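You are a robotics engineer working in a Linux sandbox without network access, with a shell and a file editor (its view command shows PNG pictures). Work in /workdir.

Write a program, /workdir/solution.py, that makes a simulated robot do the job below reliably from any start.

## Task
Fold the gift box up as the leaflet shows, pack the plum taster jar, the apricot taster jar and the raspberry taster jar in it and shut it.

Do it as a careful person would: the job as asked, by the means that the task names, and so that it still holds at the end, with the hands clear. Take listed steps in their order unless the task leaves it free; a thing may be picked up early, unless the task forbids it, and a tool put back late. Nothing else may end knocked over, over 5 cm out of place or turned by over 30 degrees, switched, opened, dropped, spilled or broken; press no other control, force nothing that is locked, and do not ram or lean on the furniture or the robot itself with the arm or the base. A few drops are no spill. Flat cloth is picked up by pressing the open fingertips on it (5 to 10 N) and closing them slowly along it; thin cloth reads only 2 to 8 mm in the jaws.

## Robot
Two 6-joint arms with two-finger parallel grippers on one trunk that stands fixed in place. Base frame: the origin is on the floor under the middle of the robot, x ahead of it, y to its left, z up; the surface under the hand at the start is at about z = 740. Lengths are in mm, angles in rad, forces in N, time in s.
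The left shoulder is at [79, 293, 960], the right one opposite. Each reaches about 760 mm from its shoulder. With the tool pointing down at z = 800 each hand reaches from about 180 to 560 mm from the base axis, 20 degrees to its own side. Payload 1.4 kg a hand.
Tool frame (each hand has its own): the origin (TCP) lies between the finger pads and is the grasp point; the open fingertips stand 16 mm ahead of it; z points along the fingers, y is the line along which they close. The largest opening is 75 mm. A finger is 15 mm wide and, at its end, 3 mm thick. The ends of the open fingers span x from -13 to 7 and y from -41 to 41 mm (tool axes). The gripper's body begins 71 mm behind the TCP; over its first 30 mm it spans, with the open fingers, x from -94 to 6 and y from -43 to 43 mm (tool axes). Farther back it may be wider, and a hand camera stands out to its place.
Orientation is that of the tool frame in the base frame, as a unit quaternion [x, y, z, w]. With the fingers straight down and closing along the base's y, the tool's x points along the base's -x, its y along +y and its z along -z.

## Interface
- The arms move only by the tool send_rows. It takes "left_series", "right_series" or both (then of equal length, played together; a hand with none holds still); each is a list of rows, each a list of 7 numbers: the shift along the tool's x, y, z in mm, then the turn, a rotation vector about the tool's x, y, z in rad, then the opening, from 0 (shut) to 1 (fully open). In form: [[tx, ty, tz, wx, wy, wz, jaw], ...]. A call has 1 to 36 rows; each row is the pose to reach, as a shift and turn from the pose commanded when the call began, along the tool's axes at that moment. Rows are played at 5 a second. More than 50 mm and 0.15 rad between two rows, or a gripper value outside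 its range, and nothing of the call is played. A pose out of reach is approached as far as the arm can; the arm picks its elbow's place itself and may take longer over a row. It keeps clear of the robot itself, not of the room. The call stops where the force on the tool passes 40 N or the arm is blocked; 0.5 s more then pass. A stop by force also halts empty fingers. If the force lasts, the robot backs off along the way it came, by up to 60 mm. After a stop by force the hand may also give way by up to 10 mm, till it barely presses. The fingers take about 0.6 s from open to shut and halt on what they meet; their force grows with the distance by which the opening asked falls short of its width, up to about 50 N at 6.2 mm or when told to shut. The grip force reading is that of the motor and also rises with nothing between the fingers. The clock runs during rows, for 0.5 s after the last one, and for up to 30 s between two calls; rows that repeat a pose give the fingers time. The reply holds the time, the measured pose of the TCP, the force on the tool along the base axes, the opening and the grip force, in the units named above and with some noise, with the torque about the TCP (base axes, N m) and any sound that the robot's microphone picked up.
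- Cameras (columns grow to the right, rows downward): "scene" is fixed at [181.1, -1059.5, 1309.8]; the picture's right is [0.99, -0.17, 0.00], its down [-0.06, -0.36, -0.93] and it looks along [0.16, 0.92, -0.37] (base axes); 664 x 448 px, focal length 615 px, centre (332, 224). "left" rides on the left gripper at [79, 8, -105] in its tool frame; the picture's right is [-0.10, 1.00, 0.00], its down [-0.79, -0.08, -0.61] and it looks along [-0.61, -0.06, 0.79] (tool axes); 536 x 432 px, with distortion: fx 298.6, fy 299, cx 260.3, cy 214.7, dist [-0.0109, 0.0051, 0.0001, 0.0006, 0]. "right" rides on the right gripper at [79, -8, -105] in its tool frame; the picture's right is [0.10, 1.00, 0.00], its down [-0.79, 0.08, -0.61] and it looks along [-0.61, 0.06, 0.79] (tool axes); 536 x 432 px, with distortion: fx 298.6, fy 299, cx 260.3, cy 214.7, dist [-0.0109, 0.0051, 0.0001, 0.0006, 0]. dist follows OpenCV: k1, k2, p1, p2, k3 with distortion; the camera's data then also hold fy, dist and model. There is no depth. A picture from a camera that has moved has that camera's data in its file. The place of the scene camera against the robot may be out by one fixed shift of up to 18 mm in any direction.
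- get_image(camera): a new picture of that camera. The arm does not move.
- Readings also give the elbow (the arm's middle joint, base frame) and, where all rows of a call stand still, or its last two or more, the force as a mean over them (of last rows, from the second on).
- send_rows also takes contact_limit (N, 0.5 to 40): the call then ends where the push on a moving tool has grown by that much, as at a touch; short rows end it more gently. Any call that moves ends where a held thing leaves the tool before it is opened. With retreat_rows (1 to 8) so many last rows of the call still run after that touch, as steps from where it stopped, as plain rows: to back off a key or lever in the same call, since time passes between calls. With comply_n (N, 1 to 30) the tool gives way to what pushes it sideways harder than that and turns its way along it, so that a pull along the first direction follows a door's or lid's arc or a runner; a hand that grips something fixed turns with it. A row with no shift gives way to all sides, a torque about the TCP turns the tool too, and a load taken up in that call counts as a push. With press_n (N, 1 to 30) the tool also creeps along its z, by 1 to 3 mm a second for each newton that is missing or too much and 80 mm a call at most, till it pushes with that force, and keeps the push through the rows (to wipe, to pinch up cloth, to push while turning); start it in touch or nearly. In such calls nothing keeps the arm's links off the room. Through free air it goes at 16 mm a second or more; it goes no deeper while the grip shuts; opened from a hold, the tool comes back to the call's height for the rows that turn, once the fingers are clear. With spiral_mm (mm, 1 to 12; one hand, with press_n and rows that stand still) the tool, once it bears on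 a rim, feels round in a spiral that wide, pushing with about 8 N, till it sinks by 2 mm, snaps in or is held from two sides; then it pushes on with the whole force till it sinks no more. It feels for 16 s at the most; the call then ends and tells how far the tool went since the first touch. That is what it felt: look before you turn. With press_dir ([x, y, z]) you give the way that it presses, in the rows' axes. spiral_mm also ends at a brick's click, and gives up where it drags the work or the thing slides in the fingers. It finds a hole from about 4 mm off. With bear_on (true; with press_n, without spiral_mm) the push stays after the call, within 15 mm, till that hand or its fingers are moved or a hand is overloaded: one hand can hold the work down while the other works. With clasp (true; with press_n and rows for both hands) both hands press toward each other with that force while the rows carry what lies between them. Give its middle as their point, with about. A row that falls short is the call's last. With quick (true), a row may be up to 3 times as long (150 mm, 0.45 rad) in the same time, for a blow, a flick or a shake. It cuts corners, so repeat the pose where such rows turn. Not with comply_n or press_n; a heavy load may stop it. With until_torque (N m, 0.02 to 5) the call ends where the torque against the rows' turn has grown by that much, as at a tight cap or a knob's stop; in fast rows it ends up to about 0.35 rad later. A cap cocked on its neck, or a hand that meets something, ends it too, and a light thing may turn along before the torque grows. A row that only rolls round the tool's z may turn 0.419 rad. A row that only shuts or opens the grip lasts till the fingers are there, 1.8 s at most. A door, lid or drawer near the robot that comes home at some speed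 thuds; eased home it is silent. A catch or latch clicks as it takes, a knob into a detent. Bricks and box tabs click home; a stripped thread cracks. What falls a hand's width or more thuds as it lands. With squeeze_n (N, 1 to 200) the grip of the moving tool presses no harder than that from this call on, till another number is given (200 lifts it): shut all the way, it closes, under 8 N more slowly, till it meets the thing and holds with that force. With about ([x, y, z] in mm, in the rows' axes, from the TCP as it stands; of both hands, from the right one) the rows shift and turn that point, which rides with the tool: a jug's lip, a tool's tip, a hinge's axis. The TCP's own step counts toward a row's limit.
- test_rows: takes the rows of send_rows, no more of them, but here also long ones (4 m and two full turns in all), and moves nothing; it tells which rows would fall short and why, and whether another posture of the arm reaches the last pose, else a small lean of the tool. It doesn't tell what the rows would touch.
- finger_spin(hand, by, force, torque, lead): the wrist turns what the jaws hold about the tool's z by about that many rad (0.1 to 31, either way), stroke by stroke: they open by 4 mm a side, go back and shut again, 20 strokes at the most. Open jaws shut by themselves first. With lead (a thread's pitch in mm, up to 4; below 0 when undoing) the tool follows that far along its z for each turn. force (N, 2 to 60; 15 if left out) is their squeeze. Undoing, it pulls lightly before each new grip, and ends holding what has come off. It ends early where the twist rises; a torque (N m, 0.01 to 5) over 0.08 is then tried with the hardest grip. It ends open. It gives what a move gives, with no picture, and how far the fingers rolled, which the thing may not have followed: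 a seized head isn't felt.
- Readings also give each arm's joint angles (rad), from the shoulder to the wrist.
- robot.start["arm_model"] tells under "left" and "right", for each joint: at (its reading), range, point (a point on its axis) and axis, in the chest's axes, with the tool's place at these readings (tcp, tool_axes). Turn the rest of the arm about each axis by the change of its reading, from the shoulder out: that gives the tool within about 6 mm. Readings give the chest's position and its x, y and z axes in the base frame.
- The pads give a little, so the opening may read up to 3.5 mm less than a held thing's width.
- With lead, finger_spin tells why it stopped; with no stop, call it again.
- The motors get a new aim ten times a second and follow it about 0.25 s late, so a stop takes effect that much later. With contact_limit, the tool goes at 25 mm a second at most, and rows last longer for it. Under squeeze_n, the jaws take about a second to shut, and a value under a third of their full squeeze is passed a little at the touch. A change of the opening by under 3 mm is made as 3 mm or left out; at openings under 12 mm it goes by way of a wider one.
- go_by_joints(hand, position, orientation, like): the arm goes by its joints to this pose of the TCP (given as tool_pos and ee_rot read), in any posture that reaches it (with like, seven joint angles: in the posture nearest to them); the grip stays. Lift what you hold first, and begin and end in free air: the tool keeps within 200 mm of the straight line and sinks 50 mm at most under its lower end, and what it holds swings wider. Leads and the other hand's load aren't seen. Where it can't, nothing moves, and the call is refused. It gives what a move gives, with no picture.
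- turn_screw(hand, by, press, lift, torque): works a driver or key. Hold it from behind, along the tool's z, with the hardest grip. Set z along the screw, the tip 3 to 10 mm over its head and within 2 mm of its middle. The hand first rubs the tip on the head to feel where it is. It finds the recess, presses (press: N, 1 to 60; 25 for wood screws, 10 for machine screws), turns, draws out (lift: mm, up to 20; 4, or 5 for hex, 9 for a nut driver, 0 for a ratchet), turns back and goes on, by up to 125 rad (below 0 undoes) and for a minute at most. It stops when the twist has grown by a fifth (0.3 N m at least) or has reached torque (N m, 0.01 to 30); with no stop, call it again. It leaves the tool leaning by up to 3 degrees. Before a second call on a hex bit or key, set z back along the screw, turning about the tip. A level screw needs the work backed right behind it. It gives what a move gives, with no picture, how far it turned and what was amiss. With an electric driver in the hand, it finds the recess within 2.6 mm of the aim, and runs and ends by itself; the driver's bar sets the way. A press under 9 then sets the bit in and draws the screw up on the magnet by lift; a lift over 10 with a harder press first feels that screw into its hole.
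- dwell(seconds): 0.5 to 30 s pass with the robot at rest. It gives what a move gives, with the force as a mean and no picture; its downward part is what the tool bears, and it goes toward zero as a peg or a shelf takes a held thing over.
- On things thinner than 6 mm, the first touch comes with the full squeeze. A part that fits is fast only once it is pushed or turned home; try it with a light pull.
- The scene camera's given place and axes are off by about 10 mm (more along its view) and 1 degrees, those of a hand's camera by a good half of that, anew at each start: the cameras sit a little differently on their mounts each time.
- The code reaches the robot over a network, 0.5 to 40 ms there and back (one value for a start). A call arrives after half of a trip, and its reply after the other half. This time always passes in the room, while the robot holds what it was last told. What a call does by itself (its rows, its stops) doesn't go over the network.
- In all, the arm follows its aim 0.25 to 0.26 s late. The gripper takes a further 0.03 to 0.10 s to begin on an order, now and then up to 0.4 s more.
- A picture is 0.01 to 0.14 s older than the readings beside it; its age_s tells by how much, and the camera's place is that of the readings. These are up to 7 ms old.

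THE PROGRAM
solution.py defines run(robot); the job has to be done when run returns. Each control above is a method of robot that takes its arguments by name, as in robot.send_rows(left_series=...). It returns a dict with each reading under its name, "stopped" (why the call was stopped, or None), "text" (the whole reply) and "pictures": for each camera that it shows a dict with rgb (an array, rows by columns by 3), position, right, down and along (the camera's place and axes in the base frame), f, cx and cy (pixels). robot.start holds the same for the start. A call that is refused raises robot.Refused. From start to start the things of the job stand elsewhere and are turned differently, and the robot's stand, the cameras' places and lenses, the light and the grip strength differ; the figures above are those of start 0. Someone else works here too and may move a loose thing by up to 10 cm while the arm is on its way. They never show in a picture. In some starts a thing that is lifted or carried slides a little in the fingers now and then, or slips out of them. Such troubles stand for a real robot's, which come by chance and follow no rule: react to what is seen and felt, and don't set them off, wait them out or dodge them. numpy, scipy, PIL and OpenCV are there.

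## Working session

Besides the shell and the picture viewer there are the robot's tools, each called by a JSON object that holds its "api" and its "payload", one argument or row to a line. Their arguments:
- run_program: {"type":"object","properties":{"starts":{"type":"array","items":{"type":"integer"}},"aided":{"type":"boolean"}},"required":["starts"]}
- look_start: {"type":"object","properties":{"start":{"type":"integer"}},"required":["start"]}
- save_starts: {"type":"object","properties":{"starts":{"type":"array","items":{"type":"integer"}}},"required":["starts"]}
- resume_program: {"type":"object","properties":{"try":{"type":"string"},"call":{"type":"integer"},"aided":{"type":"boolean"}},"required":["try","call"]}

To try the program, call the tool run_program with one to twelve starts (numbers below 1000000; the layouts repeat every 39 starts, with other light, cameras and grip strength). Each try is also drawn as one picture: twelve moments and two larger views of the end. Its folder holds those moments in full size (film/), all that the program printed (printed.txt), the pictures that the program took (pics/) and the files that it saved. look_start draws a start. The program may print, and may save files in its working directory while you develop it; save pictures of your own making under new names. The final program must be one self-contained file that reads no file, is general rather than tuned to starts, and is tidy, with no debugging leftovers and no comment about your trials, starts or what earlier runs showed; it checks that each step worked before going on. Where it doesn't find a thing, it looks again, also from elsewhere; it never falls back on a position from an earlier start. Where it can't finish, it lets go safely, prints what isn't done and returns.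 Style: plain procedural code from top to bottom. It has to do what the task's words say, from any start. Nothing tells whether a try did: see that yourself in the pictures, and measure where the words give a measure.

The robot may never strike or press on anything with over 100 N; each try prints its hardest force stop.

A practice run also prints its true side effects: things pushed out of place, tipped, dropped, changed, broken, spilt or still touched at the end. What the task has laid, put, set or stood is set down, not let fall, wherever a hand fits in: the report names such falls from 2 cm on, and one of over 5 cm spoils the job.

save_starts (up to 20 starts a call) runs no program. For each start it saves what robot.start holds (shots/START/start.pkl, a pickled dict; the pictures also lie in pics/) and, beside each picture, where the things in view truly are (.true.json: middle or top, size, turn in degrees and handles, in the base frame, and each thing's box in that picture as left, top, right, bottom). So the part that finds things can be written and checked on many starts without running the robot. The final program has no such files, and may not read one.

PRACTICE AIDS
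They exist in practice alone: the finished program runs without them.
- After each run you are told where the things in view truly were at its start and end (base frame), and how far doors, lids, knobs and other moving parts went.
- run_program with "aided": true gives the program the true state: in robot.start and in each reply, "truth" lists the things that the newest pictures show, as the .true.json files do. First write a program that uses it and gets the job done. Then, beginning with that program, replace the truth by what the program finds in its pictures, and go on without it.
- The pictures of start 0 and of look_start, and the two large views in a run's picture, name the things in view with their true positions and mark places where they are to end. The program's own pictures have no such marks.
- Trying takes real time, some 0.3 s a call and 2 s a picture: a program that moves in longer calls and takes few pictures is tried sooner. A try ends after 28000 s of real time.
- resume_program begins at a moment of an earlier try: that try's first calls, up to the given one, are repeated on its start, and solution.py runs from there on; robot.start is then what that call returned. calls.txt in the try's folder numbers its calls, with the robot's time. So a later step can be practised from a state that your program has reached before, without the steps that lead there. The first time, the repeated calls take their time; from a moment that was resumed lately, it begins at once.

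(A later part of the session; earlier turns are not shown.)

```bash
cd /workdir; cat src/e_side.py src/f_lid.py
```

```text
def carry_box(hand, goal):
    """Takes the box by its front wall and slides it to the goal."""
    start, grip, turned = S['x'][BOX], V(-40 * SIDE[hand], -57, 28), wrap(goal[2] - S['x'][2])
    pitch = np.interp(start[0], (340, 400), (3, 18)) if abs(turned) > 45 else 0
    R = rz(start[2] - 90 + 90 * SIDE[hand])
    go(hand, *over_lid(hand)[:2 if pitch else 0], to(on_box(*grip) + 70 * UP, R @ tool(0, pitch), 50, ZERO, TIP, v=45), to(on_box(*grip)), to())
    go(hand, to(gap=0, n=4), squeeze_n=20); st('gripped', hand)
    way = []
    for u in (1 - np.cos(np.linspace(.3, np.pi, 20))) / 2:
        x, y = start[:2] + (goal - start)[:2] * u ** 2
        way.append(to(placed((x, y, start[2] + turned * u), grip + UP), rz(turned * u) @ R @ tool(0, pitch * (1 - u))))
    go(hand, *way, to(n=2)); st('turned', hand)
    go(hand, to(gap=50, n=3), to(S['aim'][hand]['P'] + 70 * UP), to(spot(hand, -90, 120, 150), v=35), rest(hand), squeeze_n=200)
    S['x'][BOX] = goal


def turn_box():
    """Sets the box with its lid away from the robot, so that each hand has one of its sides."""
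    goal, hand = V(max(412, S['near'] + 85), -15, -90), lid_hand()
    for _ in range(3):
        if off_by(goal) < 22:
            break
        attempt(carry_box, hand, goal)
    return off_by(goal) < 45


def fold_ear(hand, wall):
    name, s, d = f'{hand} {wall} ear', SIDE[hand], 1 if wall == 'back' else -1

    def sweep(a, force):
        tilt = max(0, a - 100) * .2 * d + 13 * (d > 0)
        return to(**face(name, -s * np.interp(a, (30, 90), (137, 133)), d * np.interp(a, (90, 170), (77, 68)), -6, a, force),
                  R=work_axes() @ tool(-90 * s, tilt, -s * np.interp(a, (40, 110), (53, 45))))

    P = face(name, -s * 137, d * 77, -22, fold(name))['P']
    go(hand, to(P + push(hand, 0, 60, 50), sweep(0, 0)['R'], 0, ZERO, TIP, v=45), to(P),
       *[sweep(a, 1.4) for a in range(-10, 171, 15)], to(n=2)); st('ear', hand)
    go(hand, *[sweep(a, 0) for a in (145, 125, 105, 85, 65)], to(spot(hand, 0, 190, 80), v=35))


def fold_side_ears(hand, walls):
    for wall in walls:
        fold_ear(hand, wall)


def draw_walls_in(hand):
    """Sets the front and back walls upright: the fingers' edges press on both ears and draw them together."""
    R = work_axes() @ rz(-5 * SIDE[hand]) @ tool(90 * SIDE[hand], 0, -52 * SIDE[hand])
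    go(hand, to(spot(hand, 0, 190, 110), leaning(hand, 10, 45)), to(spot(hand, 0, 150, 100), R, 70, t=V(-19, 0, -3), v=45))
    for wide in (72, 62):
        go(hand, to(spot(hand, 0, 99, 70), gap=wide, n=2), to(), to(spot(hand, 0, 99, 50), v=5), to(F=-7 * UP),
           to(spot(hand, 0, 99, 45), gap=30, n=7), to()); st('in', hand)
        go(hand, to(F=ZERO), to(spot(hand, 0, 99, 70)))
    go(hand, to(spot(hand, 0, 170, 100), v=35), to(spot(hand, 0, 190, 110), leaning(hand, 10, 45), t=TIP), rest(hand))


def hold_box(hand, force=16):
    hold(hand, -8, 45, leaning(hand, 22, 12), force)


def leave_box(hand):
    return [to(F=ZERO), to(spot(hand, -14, 45, 90), v=30), to(spot(hand, -60, 130, 150), v=45), rest(hand)]


def raise_side(hand):
    go(hand, *wedge(hand, 0, 204)); st('under', hand)
    go(hand, *[to(**arc(hand, 0, 98.3, a, r, 110), v=30) for a, r in (
        (3, 97), (8, 96), (15, 95), (24, 94), (34, 93), (45, 92), (56, 92), (67, 92), (78, 92), (90, 92))]); st('97', hand)
    go(hand, to(F=ZERO), *[to(**arc(hand, 0, 98.3, a, r), v=40) for a, r in ((75, 96), (60, 102), (48, 110), (45, 150))],
       to(spot(hand, 0, 260, 140), t=TIP, v=35))


def roll_side(hand):
    """One finger rolls the wall top and the inner wall over the ears; the other ends behind the outer wall."""
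    def finger(out, z, gap, lean, outward=0, up=0, **pace):
        return to(spot(hand, -2, out, z), leaning(hand, 22, lean), gap, push(hand, 0, outward, up), inner_tip(hand, gap), **pace)

    go(hand, to(spot(hand, 0, 250, 70), leaning(hand, 10, 55), 0, ZERO, TIP, v=45), finger(180, 25, 0, 62, v=30),
       finger(162, 31, 0, 62), finger(152, 44, 0, 60, -1, 1), finger(137, 58, 10, 58, -1.2, .8),
       finger(120, 66, 20, 58, -1.4), finger(102, 68, 30, 58, -1.8, -.5), finger(97, 68, 32, 58, -6, -2, n=3),
       finger(91, 66, 32, 58, -6, -5, n=2), finger(87, 61, 32, 58, -4, -9, n=2))
    clicks = S['clicks']
    for attempt in range(4):
        go(hand, finger(83, 53, 32, 58, -3, -20, n=3), to(n=3)); st('ridge', hand)
        if S['clicks'] > clicks or attempt == 3:
            break
        go(hand, finger(82, 53, 34, 50, -2, -7), finger(76, 50, 36, 36, -1, -5), finger(70, 43, 38, 20, 0, -4), finger(69, 32, 38, 8, .5, -3),
           finger(74, 24, 30, 0, 1, -3), finger(82, 22, 20, 0, 0, -1)); st('c', hand)
        for gap in (8, 8.2, 7.8, 8.4, 8):
            go(hand, to(spot(hand, -2, 95, 36), gap=gap, F=ZERO, t=V(-8, 0, 4)), to(n=4)); st(f"pinch {S['reply'][hand + '_finger_force']}", hand)
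            if S['reply'][hand + '_finger_force'] < 22:
                go(hand, to(F=-14 * UP), to(spot(hand, 4, 95, 33), F=-26 * UP, n=4), to(n=2)); st('slid', hand)
                go(hand, to(spot(hand, -2, 95, in_box(at(hand))[2] + 4), F=ZERO))
            open_jaws(hand, 15); st('open', hand)
            if S['clicks'] > clicks:
                break
            go(hand, to(spot(hand, -2, 95, 36), v=8))
        go(hand, finger(84, 36, 17, 4, -1.5), finger(82, 48, 22, 28, -2), finger(82, 58, 32, 58, -2.5)); st('back', hand)
    go(hand, to(F=ZERO), to(spot(hand, -10, 115, 95)), to(spot(hand, -10, 190, 110), v=40))


def prise_side(hand):
    attempt(prise, hand, 0, 150, 213.2, 23, 42, expect={f'{hand} top': 1, f'{hand} inner': 14})


def with_box_held(hand, action, *args):
    hold_box(OTHER[hand]); st('hold', OTHER[hand])
    action(hand, *args)
    move({hand: [rest(hand)], OTHER[hand]: leave_box(OTHER[hand])})


def fold_ears():
    for hand in HANDS:
        for _ in range(3):
            if edge_height(f'{hand} inner') < 7:
                prise_side(hand)
    for hand in HANDS:
        for _ in range(3):
            walls = [wall for wall in ('front', 'back') if fold(f'{hand} {wall} ear') < 65]
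            if walls:
                attempt(with_box_held, hand, fold_side_ears, walls, expect={f'{hand} {wall} ear': 83 for wall in walls})
    for least in (90, 79, 76):
        if min(fold('front'), fold('back')) < least:
            attempt(draw_walls_in, 'right', expect={'front': 86, 'back': 85})
    return min(fold(name) for name in CREASES if 'ear' in name) > 55


def fold_side(hand):
    names = [f'{hand} outer', f'{hand} top', f'{hand} inner']
    for _ in range(7):
        clicks = S['clicks']
        if fold(names[0]) >= 28:
            attempt(with_box_held, hand, roll_side, expect=lambda: dict(zip(names, (90, 90, 88) if S['clicks'] > clicks else (70, 50, 20))))
        elif edge_height(names[2]) >= 7:
            attempt(with_box_held, hand, raise_side, expect=dict(zip(names, (40, 3, 8))))
        else:
            prise_side(hand)
        if S['clicks'] > clicks and fold(names[0]) > 80:
            S['latched'].update({names[1]: 93, names[2]: 87, f'{hand} front ear': 90, f'{hand} back ear': 90})
            return True
    return False


def fold_sides():
    return fold_side('right') and fold_side('left')


# ---------------------------------------------------------------- packing

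def pack(hand, jar, ahead, left, pitch):
    """Sets a jar down in the box; tells whether it was held till it stood on the bottom."""
    jar = pick(hand, jar, pitch)
    if jar is None:
        return False
    out = left * SIDE[hand]
    R, z = leaning(hand, pitch, 0, 8 * np.sign(out)), GRIP_HEIGHT + 3
    if not carry(hand, jar, [to(jar + (z + 45) * UP, F=UP), to(spot(hand, -25, 170, z + 48), R, v=40), to(spot(hand, -25, 135, z + 68), v=40),
                             to(spot(hand, -25, out, z + 68), v=40), to(spot(hand, ahead, out, z + 42)), *set_down(spot(hand, ahead, out, z))]):
        back_off(hand)
        return False
    open_jaws(hand, 51); st('open', hand)
    move({hand: [to(spot(hand, ahead - 6, out, z + 25), v=12), to(spot(hand, -35, out, 105)), to(spot(hand, -40, 190, 130), v=45), rest(hand)]})
    return True


def pack_jars():
    places = [(17, 0, 42), (-22, 38, 30), (-22, -38, 30)]
    for _ in range(8):
        jars = jars_on_table(len(places)) if places else []
        go_to_rest()
        if not jars:
            break
        hands = [hand_for(jar) for jar in jars]
        hand = max(HANDS, key=hands.count)
        jar = min(jars, key=lambda jar: distance(hand, jar) + 1000 * (hand_for(jar) != hand))
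        place = min(places, key=lambda place: (place[0] < 0, -place[1] * SIDE[hand]))
        if pack(hand, jar, *place):
            places.remove(place)
        survey()
    return not places


# ---------------------------------------------------------------- the lid

def hold_jar(hand):
    R = leaning(hand, 22, 18, -90)
    go(hand, to(spot(hand, -70, 150, 150), R, 0, ZERO, TIP, v=45), to(spot(hand, -50, 45, 120), v=45),
       to(spot(hand, -25, 40, 62)), *touch_down(spot(hand, -21, 40, 40), 16))


def leave_jar(hand):
    return [to(F=ZERO), to(spot(hand, -25, 40, 62)), to(spot(hand, -50, 45, 120), v=35), to(spot(hand, -70, 150, 150), v=45), rest(hand)]


def fold_wing(hand):
    name, s = f'{hand} wing', SIDE[hand]

    def sweep(a, force):
        return to(**face(name, -s * np.interp(a, (50, 110), (126, 121)), 151, np.interp(a, (-10, 20, 80, 130), (-6, 0, 0, -6)), a, force),
                  R=work_axes() @ tool(-s * np.interp(a, (40, 110), (68, 90)), np.interp(a, (40, 100, 170), (0, 13, 30)),
                                       -s * np.interp(a, (40, 110), (55, 45))))

    P = face(name, -s * 126, 151, -24, fold(name))['P']
    go(hand, to(P + push(hand, -60, 120, 20), sweep(0, 0)['R'], 0, ZERO, TIP, v=45), to(P + push(hand, 0, 60, 10), v=35), to(P),
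       *[sweep(a, 2.8) for a in range(-10, 51, 10)]); st('50', hand)
    go(hand, *[sweep(a, 2.8) for a in range(60, 181, 15)], to(n=2)); st('wing', hand)
    go(hand, *[sweep(a, 0) for a in (145, 125, 105, 85, 65)], to(spot(hand, 0, 190, 110), v=35))


def on_tuck(hand, lid, tuck, r, z=1.5):
    angles = S['x'][FOLDS]
    angles[[CREASES.index('lid'), CREASES.index('tuck')]] = lid, tuck
    R, t = folded(angles)['tuck']
    return on_box(*(R @ V(-38 * SIDE[hand], 213.7 + r, z) + t))


def across_lid(hand, pitch, lean):
    """The jaws close at right angles to the lid's creases."""
    return work_axes() @ ry(-pitch) @ tool(-90 * SIDE[hand], 0, -lean * SIDE[hand])


def front_tip(hand, gap):
    return TIP - V(0, SIDE[hand] * gap / 2, 0)


def pinch_tuck(hand):
    """Takes the tuck by its faces and folds it as far as the wrist goes."""
    def grip(lid, tuck, r, **pace):
        return to(on_tuck(hand, lid, tuck, r), across_lid(hand, lid + tuck, 20), **pace)

    lid, tuck = fold('lid'), fold('tuck')
    go(hand, to(spot(hand, -20, 150, 250), across_lid(hand, lid + tuck, 20), 40, ZERO, TIP, v=45), grip(lid, tuck, 80, v=35), grip(lid, tuck, 24), to())
    go(hand, to(gap=0, n=4), squeeze_n=30); st('pinch', hand)
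    if opening(hand) < .8:
        raise Halted
    r = 24 - (at(hand) - S['aim'][hand]['P']) @ across_lid(hand, lid + tuck, 0)[:, 2]
    go(hand, to(F=-4 * UP), *[grip(lid + (2 - lid) * u, tuck + (81 - tuck) * u, r) for u in np.linspace(0, 1, 7)[1:]], to()); st('folded', hand)


def take_fold(hand):
    """The front finger takes the tuck over from the other hand and bends it on; the jaws close on the fold."""
    def bend(tuck, force, gap, z=-1, **pace):
        return to(on_tuck(hand, 3, tuck, 32, z), across_lid(hand, -6, 38), gap, push(hand, .25, 0, -1) * force, front_tip(hand, gap), **pace)

    def tell(tag): st(f"{tag} {S['reply'][hand + '_finger_force']}", hand)
    other = OTHER[hand]
    go(hand, to(spot(hand, 20, 170, 240), across_lid(hand, 0, 38), 46, ZERO, TIP, v=45), bend(80, 0, 46, -40, v=35), bend(80, 0, 46, -8),
       bend(82, 0, 46), bend(88, 5.5, 46), to()); tell('on')
    open_jaws(other, 24)
    go(other, to(S['aim'][other]['P'] - 45 * S['aim'][other]['R'][:, 2], F=ZERO), to(spot(other, -60, 170, 200), v=45), viewpoint(other, 0)); tell('alone')
    go(hand, bend(104, 5.5, 46, n=3), bend(106, 5.5, 29, n=5), to()); tell('closed')
    force = np.clip(5.5 + .4 * (at(hand) - S['aim'][hand]['P'])[2], 3, 5)
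    go(hand, bend(122, force, 29, n=3), to()); tell('v')


def on_lid(hand, angle, gap=29, moment=0, inward=0, radius=79, off=0, pitch=None, **pace):
    """The waypoint of the back finger on the lid at this angle, turning it and pushing toward its hinge."""
    s, c = sincos(angle)
    outward, onward = push(hand, -s, 0, c), push(hand, -c, 0, -s)
    return to(spot(hand, 54, 38, 56.5) + radius * outward - off * onward, across_lid(hand, max(-6, angle - 21) if pitch is None else pitch, 38),
              gap, onward * moment / radius - outward * inward, front_tip(hand, -gap), **pace)


def grip_fold(hand):
    """Where the tuck stays bent by itself, the jaws come down over the fold and close on it."""
    def tell(tag): st(f"{tag} {S['reply'][hand + '_finger_force']}", hand)
    lid, half = fold('lid'), 90 - fold('tuck') / 2
    gap, pitch = min(75, 66 * sincos(half)[0] + 14), max(-6, lid - half)
    there = on_lid(hand, lid, gap, radius=74, off=7, pitch=pitch)
    go(OTHER[hand], viewpoint(OTHER[hand], 0))
    go(hand, to(spot(hand, 0, 170, 240), there['R'], gap, ZERO, TIP, v=45), dict(there, P=there['P'] + 60 * UP, v=35), there, to()); tell('over')
    go(hand, on_lid(hand, lid, gap - 12, 0, 2.5, 74, 2, pitch, n=3), on_lid(hand, min(lid + 8, 46), 29, 0, 3.5, 76, n=8), to()); tell('v')


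def lead_in(hand):
    """Swings the lid down by its fold till the tuck's end is behind the front wall, and presses it shut."""
    def reached():
        p, R = hand_pose(hand)
        y, z = in_box(p + R @ front_tip(hand, -29))[1:] - V(54, 56.5)
        return np.hypot(y, z), np.degrees(np.arctan2(-y, z))

    def tell(tag): st(f"{tag} {S['reply'][hand + '_finger_force']}", hand)

    (radius, angle), moment = reached(), 180
    inward = np.clip(5 + .25 * (radius - 86), 3.5, 5.5); tell(f'r{radius:.0f} in{inward:.1f}')
    for _ in range(14):
        goal = min(angle + 12, 72)
        go(hand, on_lid(hand, goal, 29, moment, inward * np.interp(goal, (20, 65), (1, .45)), v=5), to())
        if reached()[1] > 30:
            loosen([*BOX, FOLD['lid'], FOLD['tuck']], V(5, 5, 2, 8, 12), [*S['x'][BOX], reached()[1], 130])
            hits = fit_box([snap(OTHER[hand])], S['x'], (16, 10, 6, 3, 2)); st(f"look {hits} {S['x'][:3]} {fold('lid'):.0f} {fold('tuck'):.0f}")
        radius, angle = reached(); tell(f'{goal:.0f} {angle:.0f} r{radius:.0f} m{moment:.0f}')
        if angle < 55 and not 55 < radius < 92:
            raise Halted
        if angle > 68:
            break
        moment = np.clip(moment + 8 * (goal - angle - 2), 100, 300)
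        inward = np.clip(inward + .1 * (radius - 78), 3.5, 5.5)
    go(hand, to(spot(hand, -15, 38, 78), across_lid(hand, 15, 38), 55, -3 * UP, front_tip(hand, -55), n=4)); tell('opened')
    go(hand, to(spot(hand, -20, 38, 57), v=5), to(F=-10 * UP), to(n=3)); st('shut', hand)
    go(hand, to(F=ZERO), to(spot(hand, -30, 40, 130)), rest(hand))


def shut_lid(hand):
    if fold('lid') + fold('tuck') < 85:
        pinch_tuck(OTHER[hand])
        take_fold(hand)
    else:
        grip_fold(hand)
    lead_in(hand)


def fold_wing_held(hand):
    hold_jar(OTHER[hand]); st('hold', OTHER[hand])
    fold_wing(hand)
    move({hand: [rest(hand)], OTHER[hand]: leave_jar(OTHER[hand])})


def fold_wings():
    for hand in HANDS[::-1]:
        for least in (80, 76, 72):
            if fold(f'{hand} wing') < least:
                attempt(fold_wing_held, hand, expect={f'{hand} wing': 89, 'lid': 0, 'tuck': 15})
    return min(fold('left wing'), fold('right wing')) > 68


def shut_box():
    for _ in range(3):
        attempt(shut_lid, 'right', expect={'lid': 90, 'tuck': 88})
        if fold('lid') > 76:
            return True
    return False


# ---------------------------------------------------------------- the job

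STEPS = [(find_everything, 'finding the blank'), (clear_the_room, 'finding the three jars and setting them aside'),
         (place_blank, 'placing the blank'), (raise_long_walls, 'raising the front and back walls'), (turn_box, 'turning the box'),
         (fold_ears, 'folding the ears in'), (fold_sides, 'rolling the side walls over'), (pack_jars, 'packing the jars'),
         (fold_wings, "folding the lid's wings"), (shut_box, 'shutting the lid')]


def job(robot):
    wake(robot)
    for i, (step, _) in enumerate(STEPS):
        st(f'=== {step.__name__}')
        if not step():
            print('Not done:', ', '.join(name for _, name in STEPS[i:]))
            return
    print('The box is folded, packed and shut.')
```

```bash
cd /workdir; cat src/dbg.py mk2 state.sh pr.sh lid.sh sm.py src/on.py src/x15.py
```

```text
# ---- dev only
import pickle, json, base64, zlib, time, traceback
np.set_printoptions(precision=1,suppress=True,linewidth=200)
T={}; LOG=[]; LIVE=[]; N=[0]; STATES={}; QUIET=[1]; CHEAT=[0]; STAGE=[0]
TN={'front':'front wall','back':'back wall','lid':'lid','tuck':'tuck flap'}
for _s in ('left ','right '): TN.update({_s+'front ear':_s+'front ear',_s+'back ear':_s+'back ear',_s+'wing':_s+'lid wing',_s+'outer':_s+'outer wall',_s+'top':_s+'wall top',_s+'inner':_s+'inner wall'})
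class Spy:
    def __init__(s,r): s.r=r; s.start=r.start; s.Refused=r.Refused; s.note(r.start)
    def note(s,r):
        if r.get('truth'):
            LIVE[:]=[t['name'] for t in r['truth']]
            for t in r['truth']: T[t['name']]=t; SEEN.add(t['name'])
        return r
    def __getattr__(s,k):
        def f(**a):
            N[0]+=1; return s.note(getattr(s.r,k)(**a))
        return f
SEEN=set()
def mark():
    if 'dry' not in S and 'aim' in S: STATES[N[0]]=zlib.compress(pickle.dumps(({k:v for k,v in S.items() if k not in('robot','reply')},dict(T,_time=S['reply']['time']),N[0],STAGE[0])))
def tang(n): return T.get('gift box '+TN[n],{}).get('now',0)
def tpose(): b=T['gift box']; return V(*b['centre'][:2],b['yaw'])
def tjars(): return {k[0]:V(*t['centre'][:2],TABLE) for k,t in T.items() if 'jar' in k and 'foot_top_z' in t}
def short(n): return ''.join(w[0] for w in n.split()) if ' ' in n else n
SHOWN={}; PEEK=[]; PEEK0=[]
def side_cam():
    go('left', to(spot('left', -10, 190, 110), rz(-80) @ tool(0, 30), 75, ZERO, TIP, v=45), to()); PEEK[:]=['left']
def st(tag='',h=None):
    if 'dry' in S:
        if tag[:3] in ('===','goa','dra') and not h: print(tag)
        return
    if tag[:3]=='===': STAGE[0]=[f.__name__ for f,_ in STEPS].index(tag[4:]); mark(); tag+=f" t={S['reply']['time']:.0f} real={time.time()-T0:.0f}"
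    if PEEK and h and tag[:4]!='   !':
        for c in PEEK: _snap(c)
    s=f"#{N[0]} {tag}"
    if h:
        d=S['aim'][h]
        s+=f" {h[0]} tip{np.round(in_box(at(h))).astype(int)} err{np.round((at(h)-d['P'])@box_axes()).astype(int)} op{opening(h):.0f}"
    if 'gift box' in T:
        now={'box':f"{tpose()}",'tilt':f"{T['gift box']['tilt']}"}
        now.update({short(n):f"{tang(n):.0f}" for n in CREASES})
        now.update({k[0]+'jar':f"{np.array(t['centre']).astype(int)}"+(f"t{t['tilt']}" if t['tilt'] else '') for k,t in T.items() if 'jar' in k and 'foot_top_z' in t})
            o=SHOWN.get(k,'0')
            if v!=o and not (k not in('box','tilt') and 'jar' not in k and abs(float(v)-float(o))<2): s+=f" {k}={v}"; SHOWN[k]=v
    if S['reply'].get('stopped'): s+=' STOP '+S['reply']['stopped'][11:80]
    for k in S['reply']:
        if 'out of reach' in k: s+=' SHORT '+k[:5]+str(S['reply'][k])[:80]
        if 'sound' in k or 'heard' in k: s+=f" SOUND {S['reply'][k]}"
    print(re.sub(r'\[ ','[',re.sub(r'\.? +',' ',s)).replace('.]',']'))
def overlay(view,x=None):
    x=S['x'] if x is None else x
    im=np.clip(view['rgb'][...,::-1]*1.4,0,255).astype(np.uint8); cam=camera_on_box(view,x)
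    for n,(R,t) in folded(x[FOLDS]).items():
        P=(RIMS[n][0]+1.5*UP)@R.T+t
        for u in project(cam,P[(P-cam['C'])@cam['R'][:,2]>20]): cv2.circle(im,tuple(np.round(u*4).astype(int).tolist()),3,(0,0,255),-1,cv2.LINE_AA,2)
    return im
def slim(v): return {k:v[k] for k in ('camera','rgb','lens','q') if k in v}
def entry(kind,views,**k):
    return dict(k,kind=kind,n=N[0],views=[slim(v) for v in views],S=pickle.loads(pickle.dumps({k:v for k,v in S.items() if k in('x','cov','near','far')})),truth={n:dict(t) for n,t in T.items()},live=set(SEEN))
_pf=pictures_from
def pictures_from(w):
    SEEN.clear(); return _pf(w)
_fb=find_box
def find_box(views,expected):
    e=entry('box',views,expected=dict(expected)); hits=_fb(views,expected); e['after']=S['x'].copy(); LOG.append(e)
    if 'gift box' not in T: st(f"seen {hits} {S['x'][:3]} "+' '.join(f"{short(n)}~{fold(n):.0f}" for n in expected)); return hits
    d=S['x'][:3]-tpose(); d[2]=wrap(d[2])
    bad={n:fold(n)-tang(n) for n in CREASES if 'gift box '+TN[n] in SEEN and abs(fold(n)-tang(n))>=3}
    gross=norm(d[:2])>6 or abs(d[2])>2.5 or any(abs(v)>8 and n in expected for n,v in bad.items())
    st(f"seen {hits} de{d} "+' '.join(f"{short(n)}{v:+.0f}" for n,v in bad.items())+(' GROSS' if gross else '')+' |')
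    if gross and CHEAT[0] and len(LOG)>2:
        loosen(BOX,V(2,2,.7),tpose())
        for n in bad: loosen(FOLD[n],2,tang(n))
    return hits
_fj=find_jars
def find_jars(views):
    J=_fj(views); LOG.append(entry('jars',views[-1])); tj=tjars()
    st('jars '+' '.join(f"{j[:2]}"+(f"e{min(norm(j-t) for t in tj.values()):.0f}" if tj else '') for j in J)); return J
_fn=find_jar_near
def find_jar_near(view,place):
    LOG.append(entry('near',[view],place=place)); return _fn(view,place)
_move=move
def move(plans,**k):
    mark(); ok=_move(plans,**k)
    if not ok: st('   !',list(plans)[0])
    return ok
_att=attempt
def attempt(action,*args,**k):
    st('> '+' '.join(a.__name__ if callable(a) else a[0] if isinstance(a,str) else '' for a in (action,*args)).replace('with_box_held ','')); return _att(action,*args,**k)
_wd=withdraw
def withdraw(): st('HALT'); _wd()
_snap=snap
def snap(c): mark(); return _snap(c)
def save():
    pickle.dump(LOG,open('log.pkl','wb')); mark(); pickle.dump(STATES,open('states.pkl','wb'))
T0=time.time()
def run(robot):
    try: job(Spy(robot))
    finally:
        if 'dry' not in S:
            st(f'end real={time.time()-T0:.0f}'); save()
            if QUIET[0]: print(' '*3200)
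def wake4(robot):
    def off(c):
        s=c[0]; e=sum(norm(s['sent'][h][0]-V(*robot.start[h+'_tool_pos'])) for h in HANDS)
        tr={t['name']:t for t in robot.start.get('truth',[])}
        return e/10+abs(c[1].get('_time',robot.start['time'])-robot.start['time'])+(20*norm(V(*tr['gift box']['centre'])-V(*c[1]['gift box']['centre'])) if 'gift box' in tr and 'gift box' in c[1] else 0)
    s,t,N[0],STAGE[0]=min((pickle.loads(zlib.decompress(base64.b64decode(x))) for x in STATE),key=off); t.pop('_time',0)
    S.update(s,robot=robot,reply=robot.start); S.setdefault('adrift',False); T.update(t)
def go_on(first):
    for step,_ in STEPS[first:]:
        st(f'=== {step.__name__}')
        if not step(): print('Not done',step.__name__); return
    print('The box is folded, packed and shut.')
#!/bin/bash
cd /workdir; cat src/a_geom.py src/b_move.py src/c_see.py src/d_prep.py src/d_fold.py src/e_side.py src/f_lid.py $(for f in "$@"; do echo src/$f.py; done) > solution.py; python3 -m py_compile solution.py
#!/bin/bash
# dev only: inline states: state.sh RUN CALL [RUN CALL ...]
python3 - "$@" <<'P'
import sys,pickle,base64,zlib,os,glob
out=[]
for run,call in zip(sys.argv[1::2],sys.argv[2::2]):
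    d=(glob.glob(f'/workdir/runs/{run}')+glob.glob(f'/workdir/runs/{run}_*'))[0]
    out.append(base64.b64encode(pickle.load(open(d+'/states.pkl','rb'))[int(call)]))
open('/workdir/src/sta.py','w').write("STATE=%r\n"%out)
P
#!/bin/bash
# pr.sh RUN_startN [a,b] [grep regex]
d=$(ls -d /workdir/runs/$1 /workdir/runs/$1_* 2>/dev/null | head -1)
grep -hE "${3:-.}" $d/printed.txt | grep -v '^ *$' | cut -c1-${W:-200} | sed -n "${2:-1,300}p"
#!/bin/bash
W=${W:-190} /workdir/pr.sh "$@" | sed -E 's/ [pra]jar=\[[^]]*\]?(t[0-9]+)?//g'
"""sm.py RUN [-v]: short per-start summary"""
import sys,glob,re
for d in sorted(glob.glob(f'/workdir/runs/{sys.argv[1]}_*')+glob.glob(f'/workdir/runs/{sys.argv[1]}'),key=lambda d:int(d.split('start')[-1])):
    L=[l.rstrip() for l in open(d+'/printed.txt') if l.strip()]; out=[]; state={}; odd=[]; last=''
    for l in L:
        for k,v in re.findall(r'(\w+)=(\[[^\]]*\](?:t\d+)?|-?[\d.]+)',l): state[k]=v
        m=re.match(r'#(\d+) (.*)',l)
        if not m: odd.append(l[:150]); continue
        n,t=m.groups()
        if t[:3]=='===': out.append(f"|{t.split()[1][:9]}#{n}")
        elif t[:1]=='>': out.append(''.join(w[:1]+''.join(p[0] for p in w.split('_')[1:]) for w in re.sub(r' \w+=.*| STOP.*| SHORT.*| SOUND.*','',t[2:]).split()))
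        elif t[:6]=='picked': out.append('P'+t[7]+('' if re.search(r'op4\d',t) else '!'))
        elif t[:4]=='HALT': out.append('HALT')
        if t.strip()[:1]=='!': odd.append(f"#{n} "+re.sub(r'.*(STOP|SHORT)',r'\1',t)[:110])
        elif 'GROSS' in t and '-v' in sys.argv: odd.append(f"#{n} "+t.split('|')[0][:100])
        if 'SOUND' in t and 'click' not in t and t.split('SOUND')[1]!=last: odd.append(f"#{n} SOUND"+t.split('SOUND')[1][:60]); last=t.split('SOUND')[1]
    print('==',d.split('/')[-1],' '.join(out))
    for o in odd[:8]+odd[8:][-2:]: print('    ',o)
    print('     end',' '.join(f"{k}={v}" for k,v in state.items() if k in('t','real','box','front','back','lid','tuck','lo','ro','lw','rw','pjar','ajar','rjar') or k=='tilt' and v!='0'))
def job(robot):
    wake4(robot); go_on(STAGE[0])
def job(robot):
    wake4(robot)
    attempt(shut_lid, 'right', expect={'lid': 90, 'tuck': 88})
```

```bash
cd /workdir; W=220 ./pr.sh 076_start15 | tail -25; echo; ./lid.sh 076_start17 | tail -70
```

```text
#289 jar None [395 420 740]
#295 seen 829 de[3 0.7 0 ] |
#300 jars [395 -420]e6 [510 425]e10 [395 420]e3
#303 jar None [395 420 740]
#309 seen 838 de[3 0.6 0 ] |
#314 jars [395 -420]e6 [510 425]e10 [395 420]e3
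#317 jar None [395 420 740]
#323 seen 840 de[3 0.6 0 ] |
#328 jars [395 -420]e6 [510 420]e6 [395 420]e3
#331 jar None [395 420 740]
#337 seen 839 de[3 0.6 0 ] |
#342 jars [395 -420]e6 [510 420]e6 [395 420]e3
#345 jar None [395 420 740]
#351 seen 841 de[3 0.7 0 ] |
#356 jars [395 -420]e6 [510 425]e10 [395 420]e3
#359 jar None [395 420 740]
#365 seen 841 de[3 0.6 0 ] |
#370 jars [395 -420]e6 [505 420]e4 [395 420]e3
#373 jar None [395 420 740]
#379 seen 833 de[3 0.7 0 ] |
#384 jars [395 -420]e6 [510 425]e10 [395 420]e3
#387 jar None [395 420 740]
#393 seen 845 de[3 0.7 0 ] |
Not done: packing the jars, folding the lid's wings, shutting the lid
#394 end real=597

#299 seen 824 de[0.2 -1.8 -0.4] |
#304 jars [535 420]e6 [475 -425]e6
#307 jar [537 422 740] [535 420 740]
#309 picked l tip[-451 117 36] err[-1 1 1] op42
#310 carried l tip[-38 -23 37] err[0 -1 1] op42 box=[425 -27 -89]
#312 open l tip[-39 -23 35] err[-1 -1 -1] op51
#317 seen 821 de[0.9 -1.9 -0.2] |
#322 jars [475 -425]e6
#325 jar [472 -426 740] [475 -425 740]
#327 picked r tip[398 44 37] err[0 3 2] op42
#328 carried r tip[39 -22 42] err[1 0 6] op42
#330 open r tip[40 -22 40] err[2 0 4] op51
#335 seen 826 de[0.9 -1.9 -0.2] |
#337 === fold_wings t=664 real=593
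#337 > fold_wing_held r
#338 hold l tip[-44 -21 38] err[-4 0 1] op0
#339 50 r tip[114 29 96] err[0 0 -3] op0 back=91 rw=39
#340 wing r tip[56 57 104] err[3 7 5] op0 box=[426 -27 -89] back=88 lid=-6 rw=172
#346 seen 803 de[-0 -1.9 -0.3] | lid=-1 rw=90
#347 > fold_wing_held l
#348 hold r tip[41 -22 38] err[1 -1 1] op0
#349 50 l tip[-114 28 97] err[-1 0 -2] op0 front=90 lw=41
#350 wing l tip[-57 57 102] err[-3 8 4] op0 lid=-6 lw=172
#356 seen 769 de[0.2 -1.8 -0.3] | lid=-1 lw=90
#357 === shut_box t=723 real=650
#357 > shut_lid r
#359 pinch l tip[-39 55 183] err[-1 0 -1] op2 box=[427 -27 -90] tuck=13
#360 folded l tip[-38 31 163] err[0 -1 -1] op2 lid=2 tuck=82
#361 on 1.3 r tip[41 22 169] err[3 1 5] op46
#363 alone 0.6 r tip[42 23 165] err[4 2 1] op46 lid=4 tuck=90
#364 closed 0.2 r tip[42 26 150] err[4 4 -4] op29 back=90 tuck=122
#365 v 0.9 r tip[42 26 146] err[4 1 0] op29 tuck=128
#365 r86 in5.1 0.9 r tip[42 26 146] err[4 1 0] op29
#366 12 14 r77 m180 2.7 r tip[40 36 131] err[2 -2 -3] op29 lid=13 tuck=132
#367 26 26 r77 m146 2.3 r tip[40 21 126] err[2 1 -2] op29 lid=25
#370 look 319 [428.5 -28 -89.4] 36 127 lid=34
#370 38 36 r79 m132 4.0 r tip[40 7 121] err[2 4 2] op29
#372 look 291 [429 -27.6 -89.4] 46 123 lid=45
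#372 48 47 r80 m127 3.6 r tip[40 -4 111] err[2 1 2] op29
#374 look 282 [428.9 -27.4 -89.4] 58 125 lid=56
#374 59 58 r80 m124 3.9 r tip[40 -14 99] err[2 0 1] op29
#376 look 262 [428.6 -27 -89.4] 69 130 lid=68
#376 70 69 r80 m114 3.9 r tip[41 -20 85] err[3 0 1] op29
#377 opened 1.3 r tip[41 -11 81] err[3 4 3] op55 box=[428 -27 -89] lid=71 tuck=102
#378 shut r tip[37 -8 75] err[-1 12 18] op55
#383 seen 971 de[0.6 -1.6 -0.1] lw+3 | box=[418 -29 -94] lid=41 tuck=78
#386 > shut_lid r
#388 over 0.1 r tip[37 9 116] err[-1 -2 -1] op64
#389 v 1.5 r tip[43 2 106] err[5 2 -3] op28 box=[434 -30 -88] lid=58 tuck=105
#389 r72 in3.5 1.5 r tip[43 2 106] err[5 2 -3] op28
#391 look 270 [430.5 -33 -88.7] 62 106 lid=62 tuck=102
#391 59 61 r90 m180 2.9 r tip[39 -25 101] err[5 4 3] op28
#393 look 262 [442.3 -26.8 -84.6] 71 130 box=[447 -22 -84] lid=71
#393 72 70 r91 m145 1.0 r tip[40 -32 88] err[-1 5 7] op28
#394 opened 0.6 r tip[39 -8 83] err[1 7 5] op55 box=[448 -22 -83]
#395 shut r tip[35 -3 76] err[-3 17 19] op55 box=[448 -21 -83]
#401 seen 871 de[-0.7 -1.7 -0.4] | box=[441 -24 -87] lid=67
#404 > shut_lid r
#406 over 0.0 r tip[40 -13 90] err[2 -2 -3] op55
#407 v 2.0 r tip[40 4 110] err[2 4 1] op28 box=[450 -21 -86] lid=51 tuck=124
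#407 r73 in3.5 2.0 r tip[40 4 110] err[2 4 1] op28
#409 look 281 [444.5 -25.3 -86.9] 66 130 box=[448 -23 -86] lid=65 tuck=115
#409 55 63 r82 m180 2.5 r tip[40 -20 94] err[2 -4 -8] op28
#411 look 250 [453.5 -23 -84.5] 71 130 box=[458 -19 -84] lid=71 tuck=113
#411 72 70 r88 m102 1.6 r tip[39 -29 86] err[1 3 5] op28
#412 opened 0.5 r tip[37 -9 82] err[-1 6 4] op55 box=[458 -18 -84] tuck=102
#413 shut r tip[36 -4 76] err[-2 16 19] op55
#418 seen 906 de[-0.5 -2.6 -0.6] | box=[451 -21 -87] lid=43 tuck=78
Not done: shutting the lid
#419 end real=774
```

```bash
cd /workdir; cat mont.py; ls runs/076_start17 runs/076_start17/pics | head -30; ls runs/076_start17/pics | tail -30; W=220 ./pr.sh 076_start15 | grep -n -B12 -A3 "=== pack"; for s in 4 6 8 9 10 11 12 13 14 16; do echo == $s; ./lid.sh 076_start$s | grep -A40 "=== shut_box" | tail -8; done
```

```text
"""montage of a run's pics: mont.py RUN H name[:x0,y0,x1,y1] ... (name = glob or index)"""
import sys,glob,cv2,numpy as np
d=(glob.glob(f'/workdir/runs/{sys.argv[1]}')+glob.glob(f'/workdir/runs/{sys.argv[1]}_*'))[0]; ims=[]; H=int(sys.argv[2])
for a in sys.argv[3:]:
    n,*c=a.split(':'); fs=sorted(glob.glob(d+'/pics/*.png')); f=fs[int(n)] if n.lstrip('-').isdigit() else (glob.glob(d+'/'+n)+glob.glob(d+'/pics/'+n+'*.png')+glob.glob(d+'/film/'+n+'*.png'))[0]
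    im=cv2.imread(f)
    if c: x0,y0,x1,y1=map(int,c[0].split(',')); im=im[y0:y1,x0:x1]
    im=cv2.resize(im,None,fx=H/im.shape[0],fy=H/im.shape[0],interpolation=cv2.INTER_CUBIC)[:H]
    ims.append(np.clip(255*(im/255.)**.7,0,255).astype(np.uint8))
rows=[[]]
for im in ims:
    if sum(i.shape[1] for i in rows[-1])+im.shape[1]>1400: rows.append([])
    rows[-1].append(im)
rows=[np.hstack(r) for r in rows]; W=max(r.shape[1] for r in rows)
cv2.imwrite('/tmp/a.jpg',np.vstack([np.pad(r,((0,0),(0,W-r.shape[1]),(0,0))) for r in rows]))
runs/076_start17:
calls.txt
film
film.png
log.pkl
pics
printed.txt
solution.py
states.pkl

runs/076_start17/pics:
000_left.json
000_left.png
000_right.json
000_right.png
000_scene.json
000_scene.png
004_scene.json
004_scene.png
005_left.json
005_left.png
006_right.json
006_right.png
008_scene.json
008_scene.png
009_left.json
009_left.png
010_right.json
010_right.png
012_scene.json
411_left.json
411_left.png
414_left.json
414_left.png
419_scene.json
419_scene.png
420_left.json
420_left.png
421_right.json
421_right.png
429_left.json
429_left.png
431_left.json
431_left.png
437_scene.json
437_scene.png
438_left.json
438_left.png
439_right.json
439_right.png
447_left.json
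447_left.png
449_left.json
449_left.png
454_scene.json
454_scene.png
455_left.json
455_left.png
456_right.json
456_right.png
116-#262 > l roll_side
117-#263 hold r tip[45 -16 -1] err[0 -8 -1] op0
118-#265 ridge l tip[-86 -12 42] err[-3 -10 -11] op35 lfe=90 lbe=90 lo=90 lt=99 li=27
119-#266 c l tip[-81 -9 21] err[1 -7 -1] op21 lt=91 li=70
120-#267 pinch 24.9 l tip[-96 -7 37] err[-1 -5 1] op9 lt=69 li=111
121-#268 open l tip[-96 -6 37] err[-1 -4 1] op15 li=105
122-#270 pinch 9.4 l tip[-96 -5 37] err[-1 -3 1] op9 li=110
123-#271 slid l tip[-100 -12 21] err[-5 -16 -12] op10 lt=82 li=99 SOUND click, click
124-#273 open l tip[-93 0 31] err[2 2 6] op15
125-#274 back l tip[-86 -4 54] err[-4 -2 -4] op31 back=89
126-#275 ridge l tip[-87 -8 43] err[-4 -6 -10] op32 lt=94 li=86 rt=93
127-#281 seen 847 de[3.1 0.7 0 ] lfe-11 lbe-4 |
128:#282 === pack_jars t=578 real=493
129-#286 jars [395 -420]e6 [510 425]e10 [395 420]e3
130-#289 jar None [395 420 740]
131-#295 seen 829 de[3 0.7 0 ] |
== 4
#377 64 64 r81 m100 2.2 r tip[40 -18 92] err[2 2 1] op29
#379 look 252 [469 -28.9 -91.8] 71 129 box=[469 -33 -91] lid=70
#379 72 71 r82 m100 2.8 r tip[40 -23 83] err[2 3 2] op29
#380 opened 0.7 r tip[39 -12 80] err[1 3 2] op55 box=[471 -32 -91] lid=72 tuck=102
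#381 shut r tip[41 -19 54] err[3 1 -3] op55 lid=91 tuck=88
#386 seen 921 de[-0.8 3.6 -0.5] lw-4 |
The box is folded, packed and shut.
#387 end real=715
== 6
#373 64 64 r80 m100 2.8 r tip[40 -18 91] err[2 1 0] op29
#375 look 259 [421.7 0.7 -90.4] 72 130 box=[420 0 -91] lid=72
#375 72 71 r81 m100 2.7 r tip[40 -22 82] err[1 2 1] op29
#376 opened 0.5 r tip[39 -11 80] err[1 4 2] op55 box=[422 0 -90] tuck=101
#377 shut r tip[38 -20 56] err[0 0 -1] op55 lid=91 tuck=88
#382 seen 963 de[0.3 1.4 -0.2] lid-7 |
The box is folded, packed and shut.
#383 end real=691
== 8
#381 62 62 r81 m106 3.4 r tip[38 -17 95] err[-1 2 1] op29
#383 look 257 [439.1 -44 -85.2] 71 130 box=[440 -45 -85] lid=70 tuck=128
#383 72 72 r81 m100 3.7 r tip[39 -23 82] err[0 0 1] op29
#384 opened 0.5 r tip[40 -12 79] err[2 3 1] op55 box=[441 -45 -85] lid=72 tuck=101 lt=93
#385 shut r tip[39 -20 54] err[1 0 -3] op55 lid=91 tuck=88
#390 seen 1029 de[-1.8 0.8 -0.3] lid-4 rt+14 ri-13 |
The box is folded, packed and shut.
#393 end real=708
== 9
#362 63 62 r79 m100 2.3 r tip[39 -15 94] err[0 1 1] op29
#364 look 261 [441.3 -28.1 -89.1] 70 130 box=[439 -27 -89] lid=70
#364 72 71 r79 m100 2.8 r tip[40 -20 82] err[1 2 1] op29
#365 opened 1.4 r tip[39 -12 79] err[1 3 1] op55 box=[441 -26 -89] lid=72 tuck=102
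#366 shut r tip[40 -20 54] err[2 0 -3] op55 box=[441 -27 -89] lid=91 tuck=88
#371 seen 941 de[0.5 -1.5 0.1] tuck-4 |
The box is folded, packed and shut.
#372 end real=686
== 10
#357 55 56 r81 m100 2.9 r tip[42 -13 101] err[2 -1 -1] op29
#359 look 261 [435.4 7.7 -89.7] 70 130 box=[435 7 -90] lid=70
#359 68 70 r82 m100 3.1 r tip[41 -23 85] err[3 1 -1] op29
#360 opened 0.9 r tip[40 -14 77] err[2 1 -1] op55 box=[437 8 -90] lid=75 tuck=100
#361 shut r tip[39 -23 54] err[1 -3 -3] op55 lid=91 tuck=88
#366 seen 1005 de[0.1 0.7 0.7] lid-4 |
The box is folded, packed and shut.
#367 end real=691
== 11
#379 61 60 r78 m115 3.0 r tip[40 -14 96] err[2 1 1] op30
#381 look 263 [428.5 -1.6 -90.1] 71 130 box=[430 2 -90] lid=70
#381 72 70 r78 m107 3.2 r tip[41 -20 83] err[2 2 2] op30
#382 opened 1.0 r tip[40 -10 80] err[2 5 2] op55 box=[431 2 -90] tuck=102
#383 shut r tip[41 -19 55] err[3 1 -2] op55 lid=91 tuck=89
#388 seen 1041 de[-2.8 -4.7 -0.4] lid-3 |
The box is folded, packed and shut.
#389 end real=727
== 12
#373 69 66 r79 m118 3.2 r tip[40 -18 88] err[1 2 3] op29
#375 look 259 [442.8 15.2 -90.8] 70 130 lid=69
#375 72 70 r79 m119 3.5 r tip[40 -20 84] err[2 2 3] op29
#376 opened 1.0 r tip[39 -11 81] err[1 4 3] op55 box=[445 16 -91] lid=71 tuck=102
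#377 shut r tip[41 -17 56] err[3 3 -1] op55 lid=91 tuck=88
#382 seen 932 de[-2.6 -1.4 0.2] tuck-3 lw+4 |
The box is folded, packed and shut.
#383 end real=691
== 13
#367 61 63 r82 m110 3.3 r tip[40 -19 94] err[2 2 -1] op29
#370 look 259 [434 7 -89.8] 72 130 box=[435 12 -90] lid=71 tuck=125
#370 72 71 r84 m100 3.3 r tip[40 -26 84] err[2 2 3] op29
#371 opened 0.9 r tip[39 -11 78] err[1 4 0] op55 box=[437 13 -90] lid=74 tuck=100
#372 shut r tip[38 -19 55] err[0 1 -2] op55 lid=91 tuck=88
#377 seen 977 de[-2.7 -5.2 0.1] |
The box is folded, packed and shut.
#380 end real=697
== 14
#349 64 65 r81 m100 3.3 r tip[39 -20 91] err[0 2 0] op28
#351 look 250 [424.6 -14.7 -90.4] 73 130 box=[428 -16 -91] lid=72
#351 72 72 r82 m100 2.8 r tip[39 -24 82] err[1 2 1] op27
#352 opened 0.5 r tip[39 -11 80] err[1 4 2] op55 box=[430 -16 -90] tuck=101
#353 shut r tip[39 -20 54] err[1 0 -3] op55 lid=91 tuck=88
#358 seen 895 de[-3.6 1.8 0 ] lid-5 rt+5 ri-4 |
The box is folded, packed and shut.
#359 end real=658
== 16
#390 66 65 r80 m100 2.7 r tip[37 -18 90] err[-1 1 1] op30
#392 look 260 [443.3 -40.4 -88.1] 72 130 box=[441 -37 -89] lid=71
#392 72 72 r80 m100 2.5 r tip[38 -22 82] err[-1 0 1] op30
#393 opened 0.8 r tip[38 -11 80] err[0 4 2] op55 box=[442 -37 -89] tuck=102 lt=93
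#394 shut r tip[38 -20 55] err[0 0 -2] op55 lid=91 tuck=88
#399 seen 1079 de[1.8 -3.7 1 ] lid-7 |
The box is folded, packed and shut.
#400 end real=737
```

```bash
cd /workdir; ls runs/076_start17/pics/*.png | tail -16 | xargs -n1 basename | tr '\n' ' '; python3 mont.py 076_start17 432 411_left 414_left 420_left 421_right 438_left 439_right; cp /tmp/a.jpg /tmp/b.jpg; ls runs/076_start15/pics/*.png | sed -n 85,110p | xargs -n1 basename | tr '\n' ' '
```

```text
409_left.png 411_left.png 414_left.png 419_scene.png 420_left.png 421_right.png 429_left.png 431_left.png 437_scene.png 438_left.png 439_right.png 447_left.png 449_left.png 454_scene.png 455_left.png 456_right.png 296_scene.png 297_left.png 298_right.png 317_scene.png 318_left.png 319_right.png 322_scene.png 323_left.png 324_right.png 327_left.png 331_scene.png 332_left.png 333_right.png 336_scene.png 337_left.png 338_right.png 341_left.png 345_scene.png 346_left.png 347_right.png 350_scene.png 351_left.png 352_right.png 355_left.png 359_scene.png 360_left.png 
```

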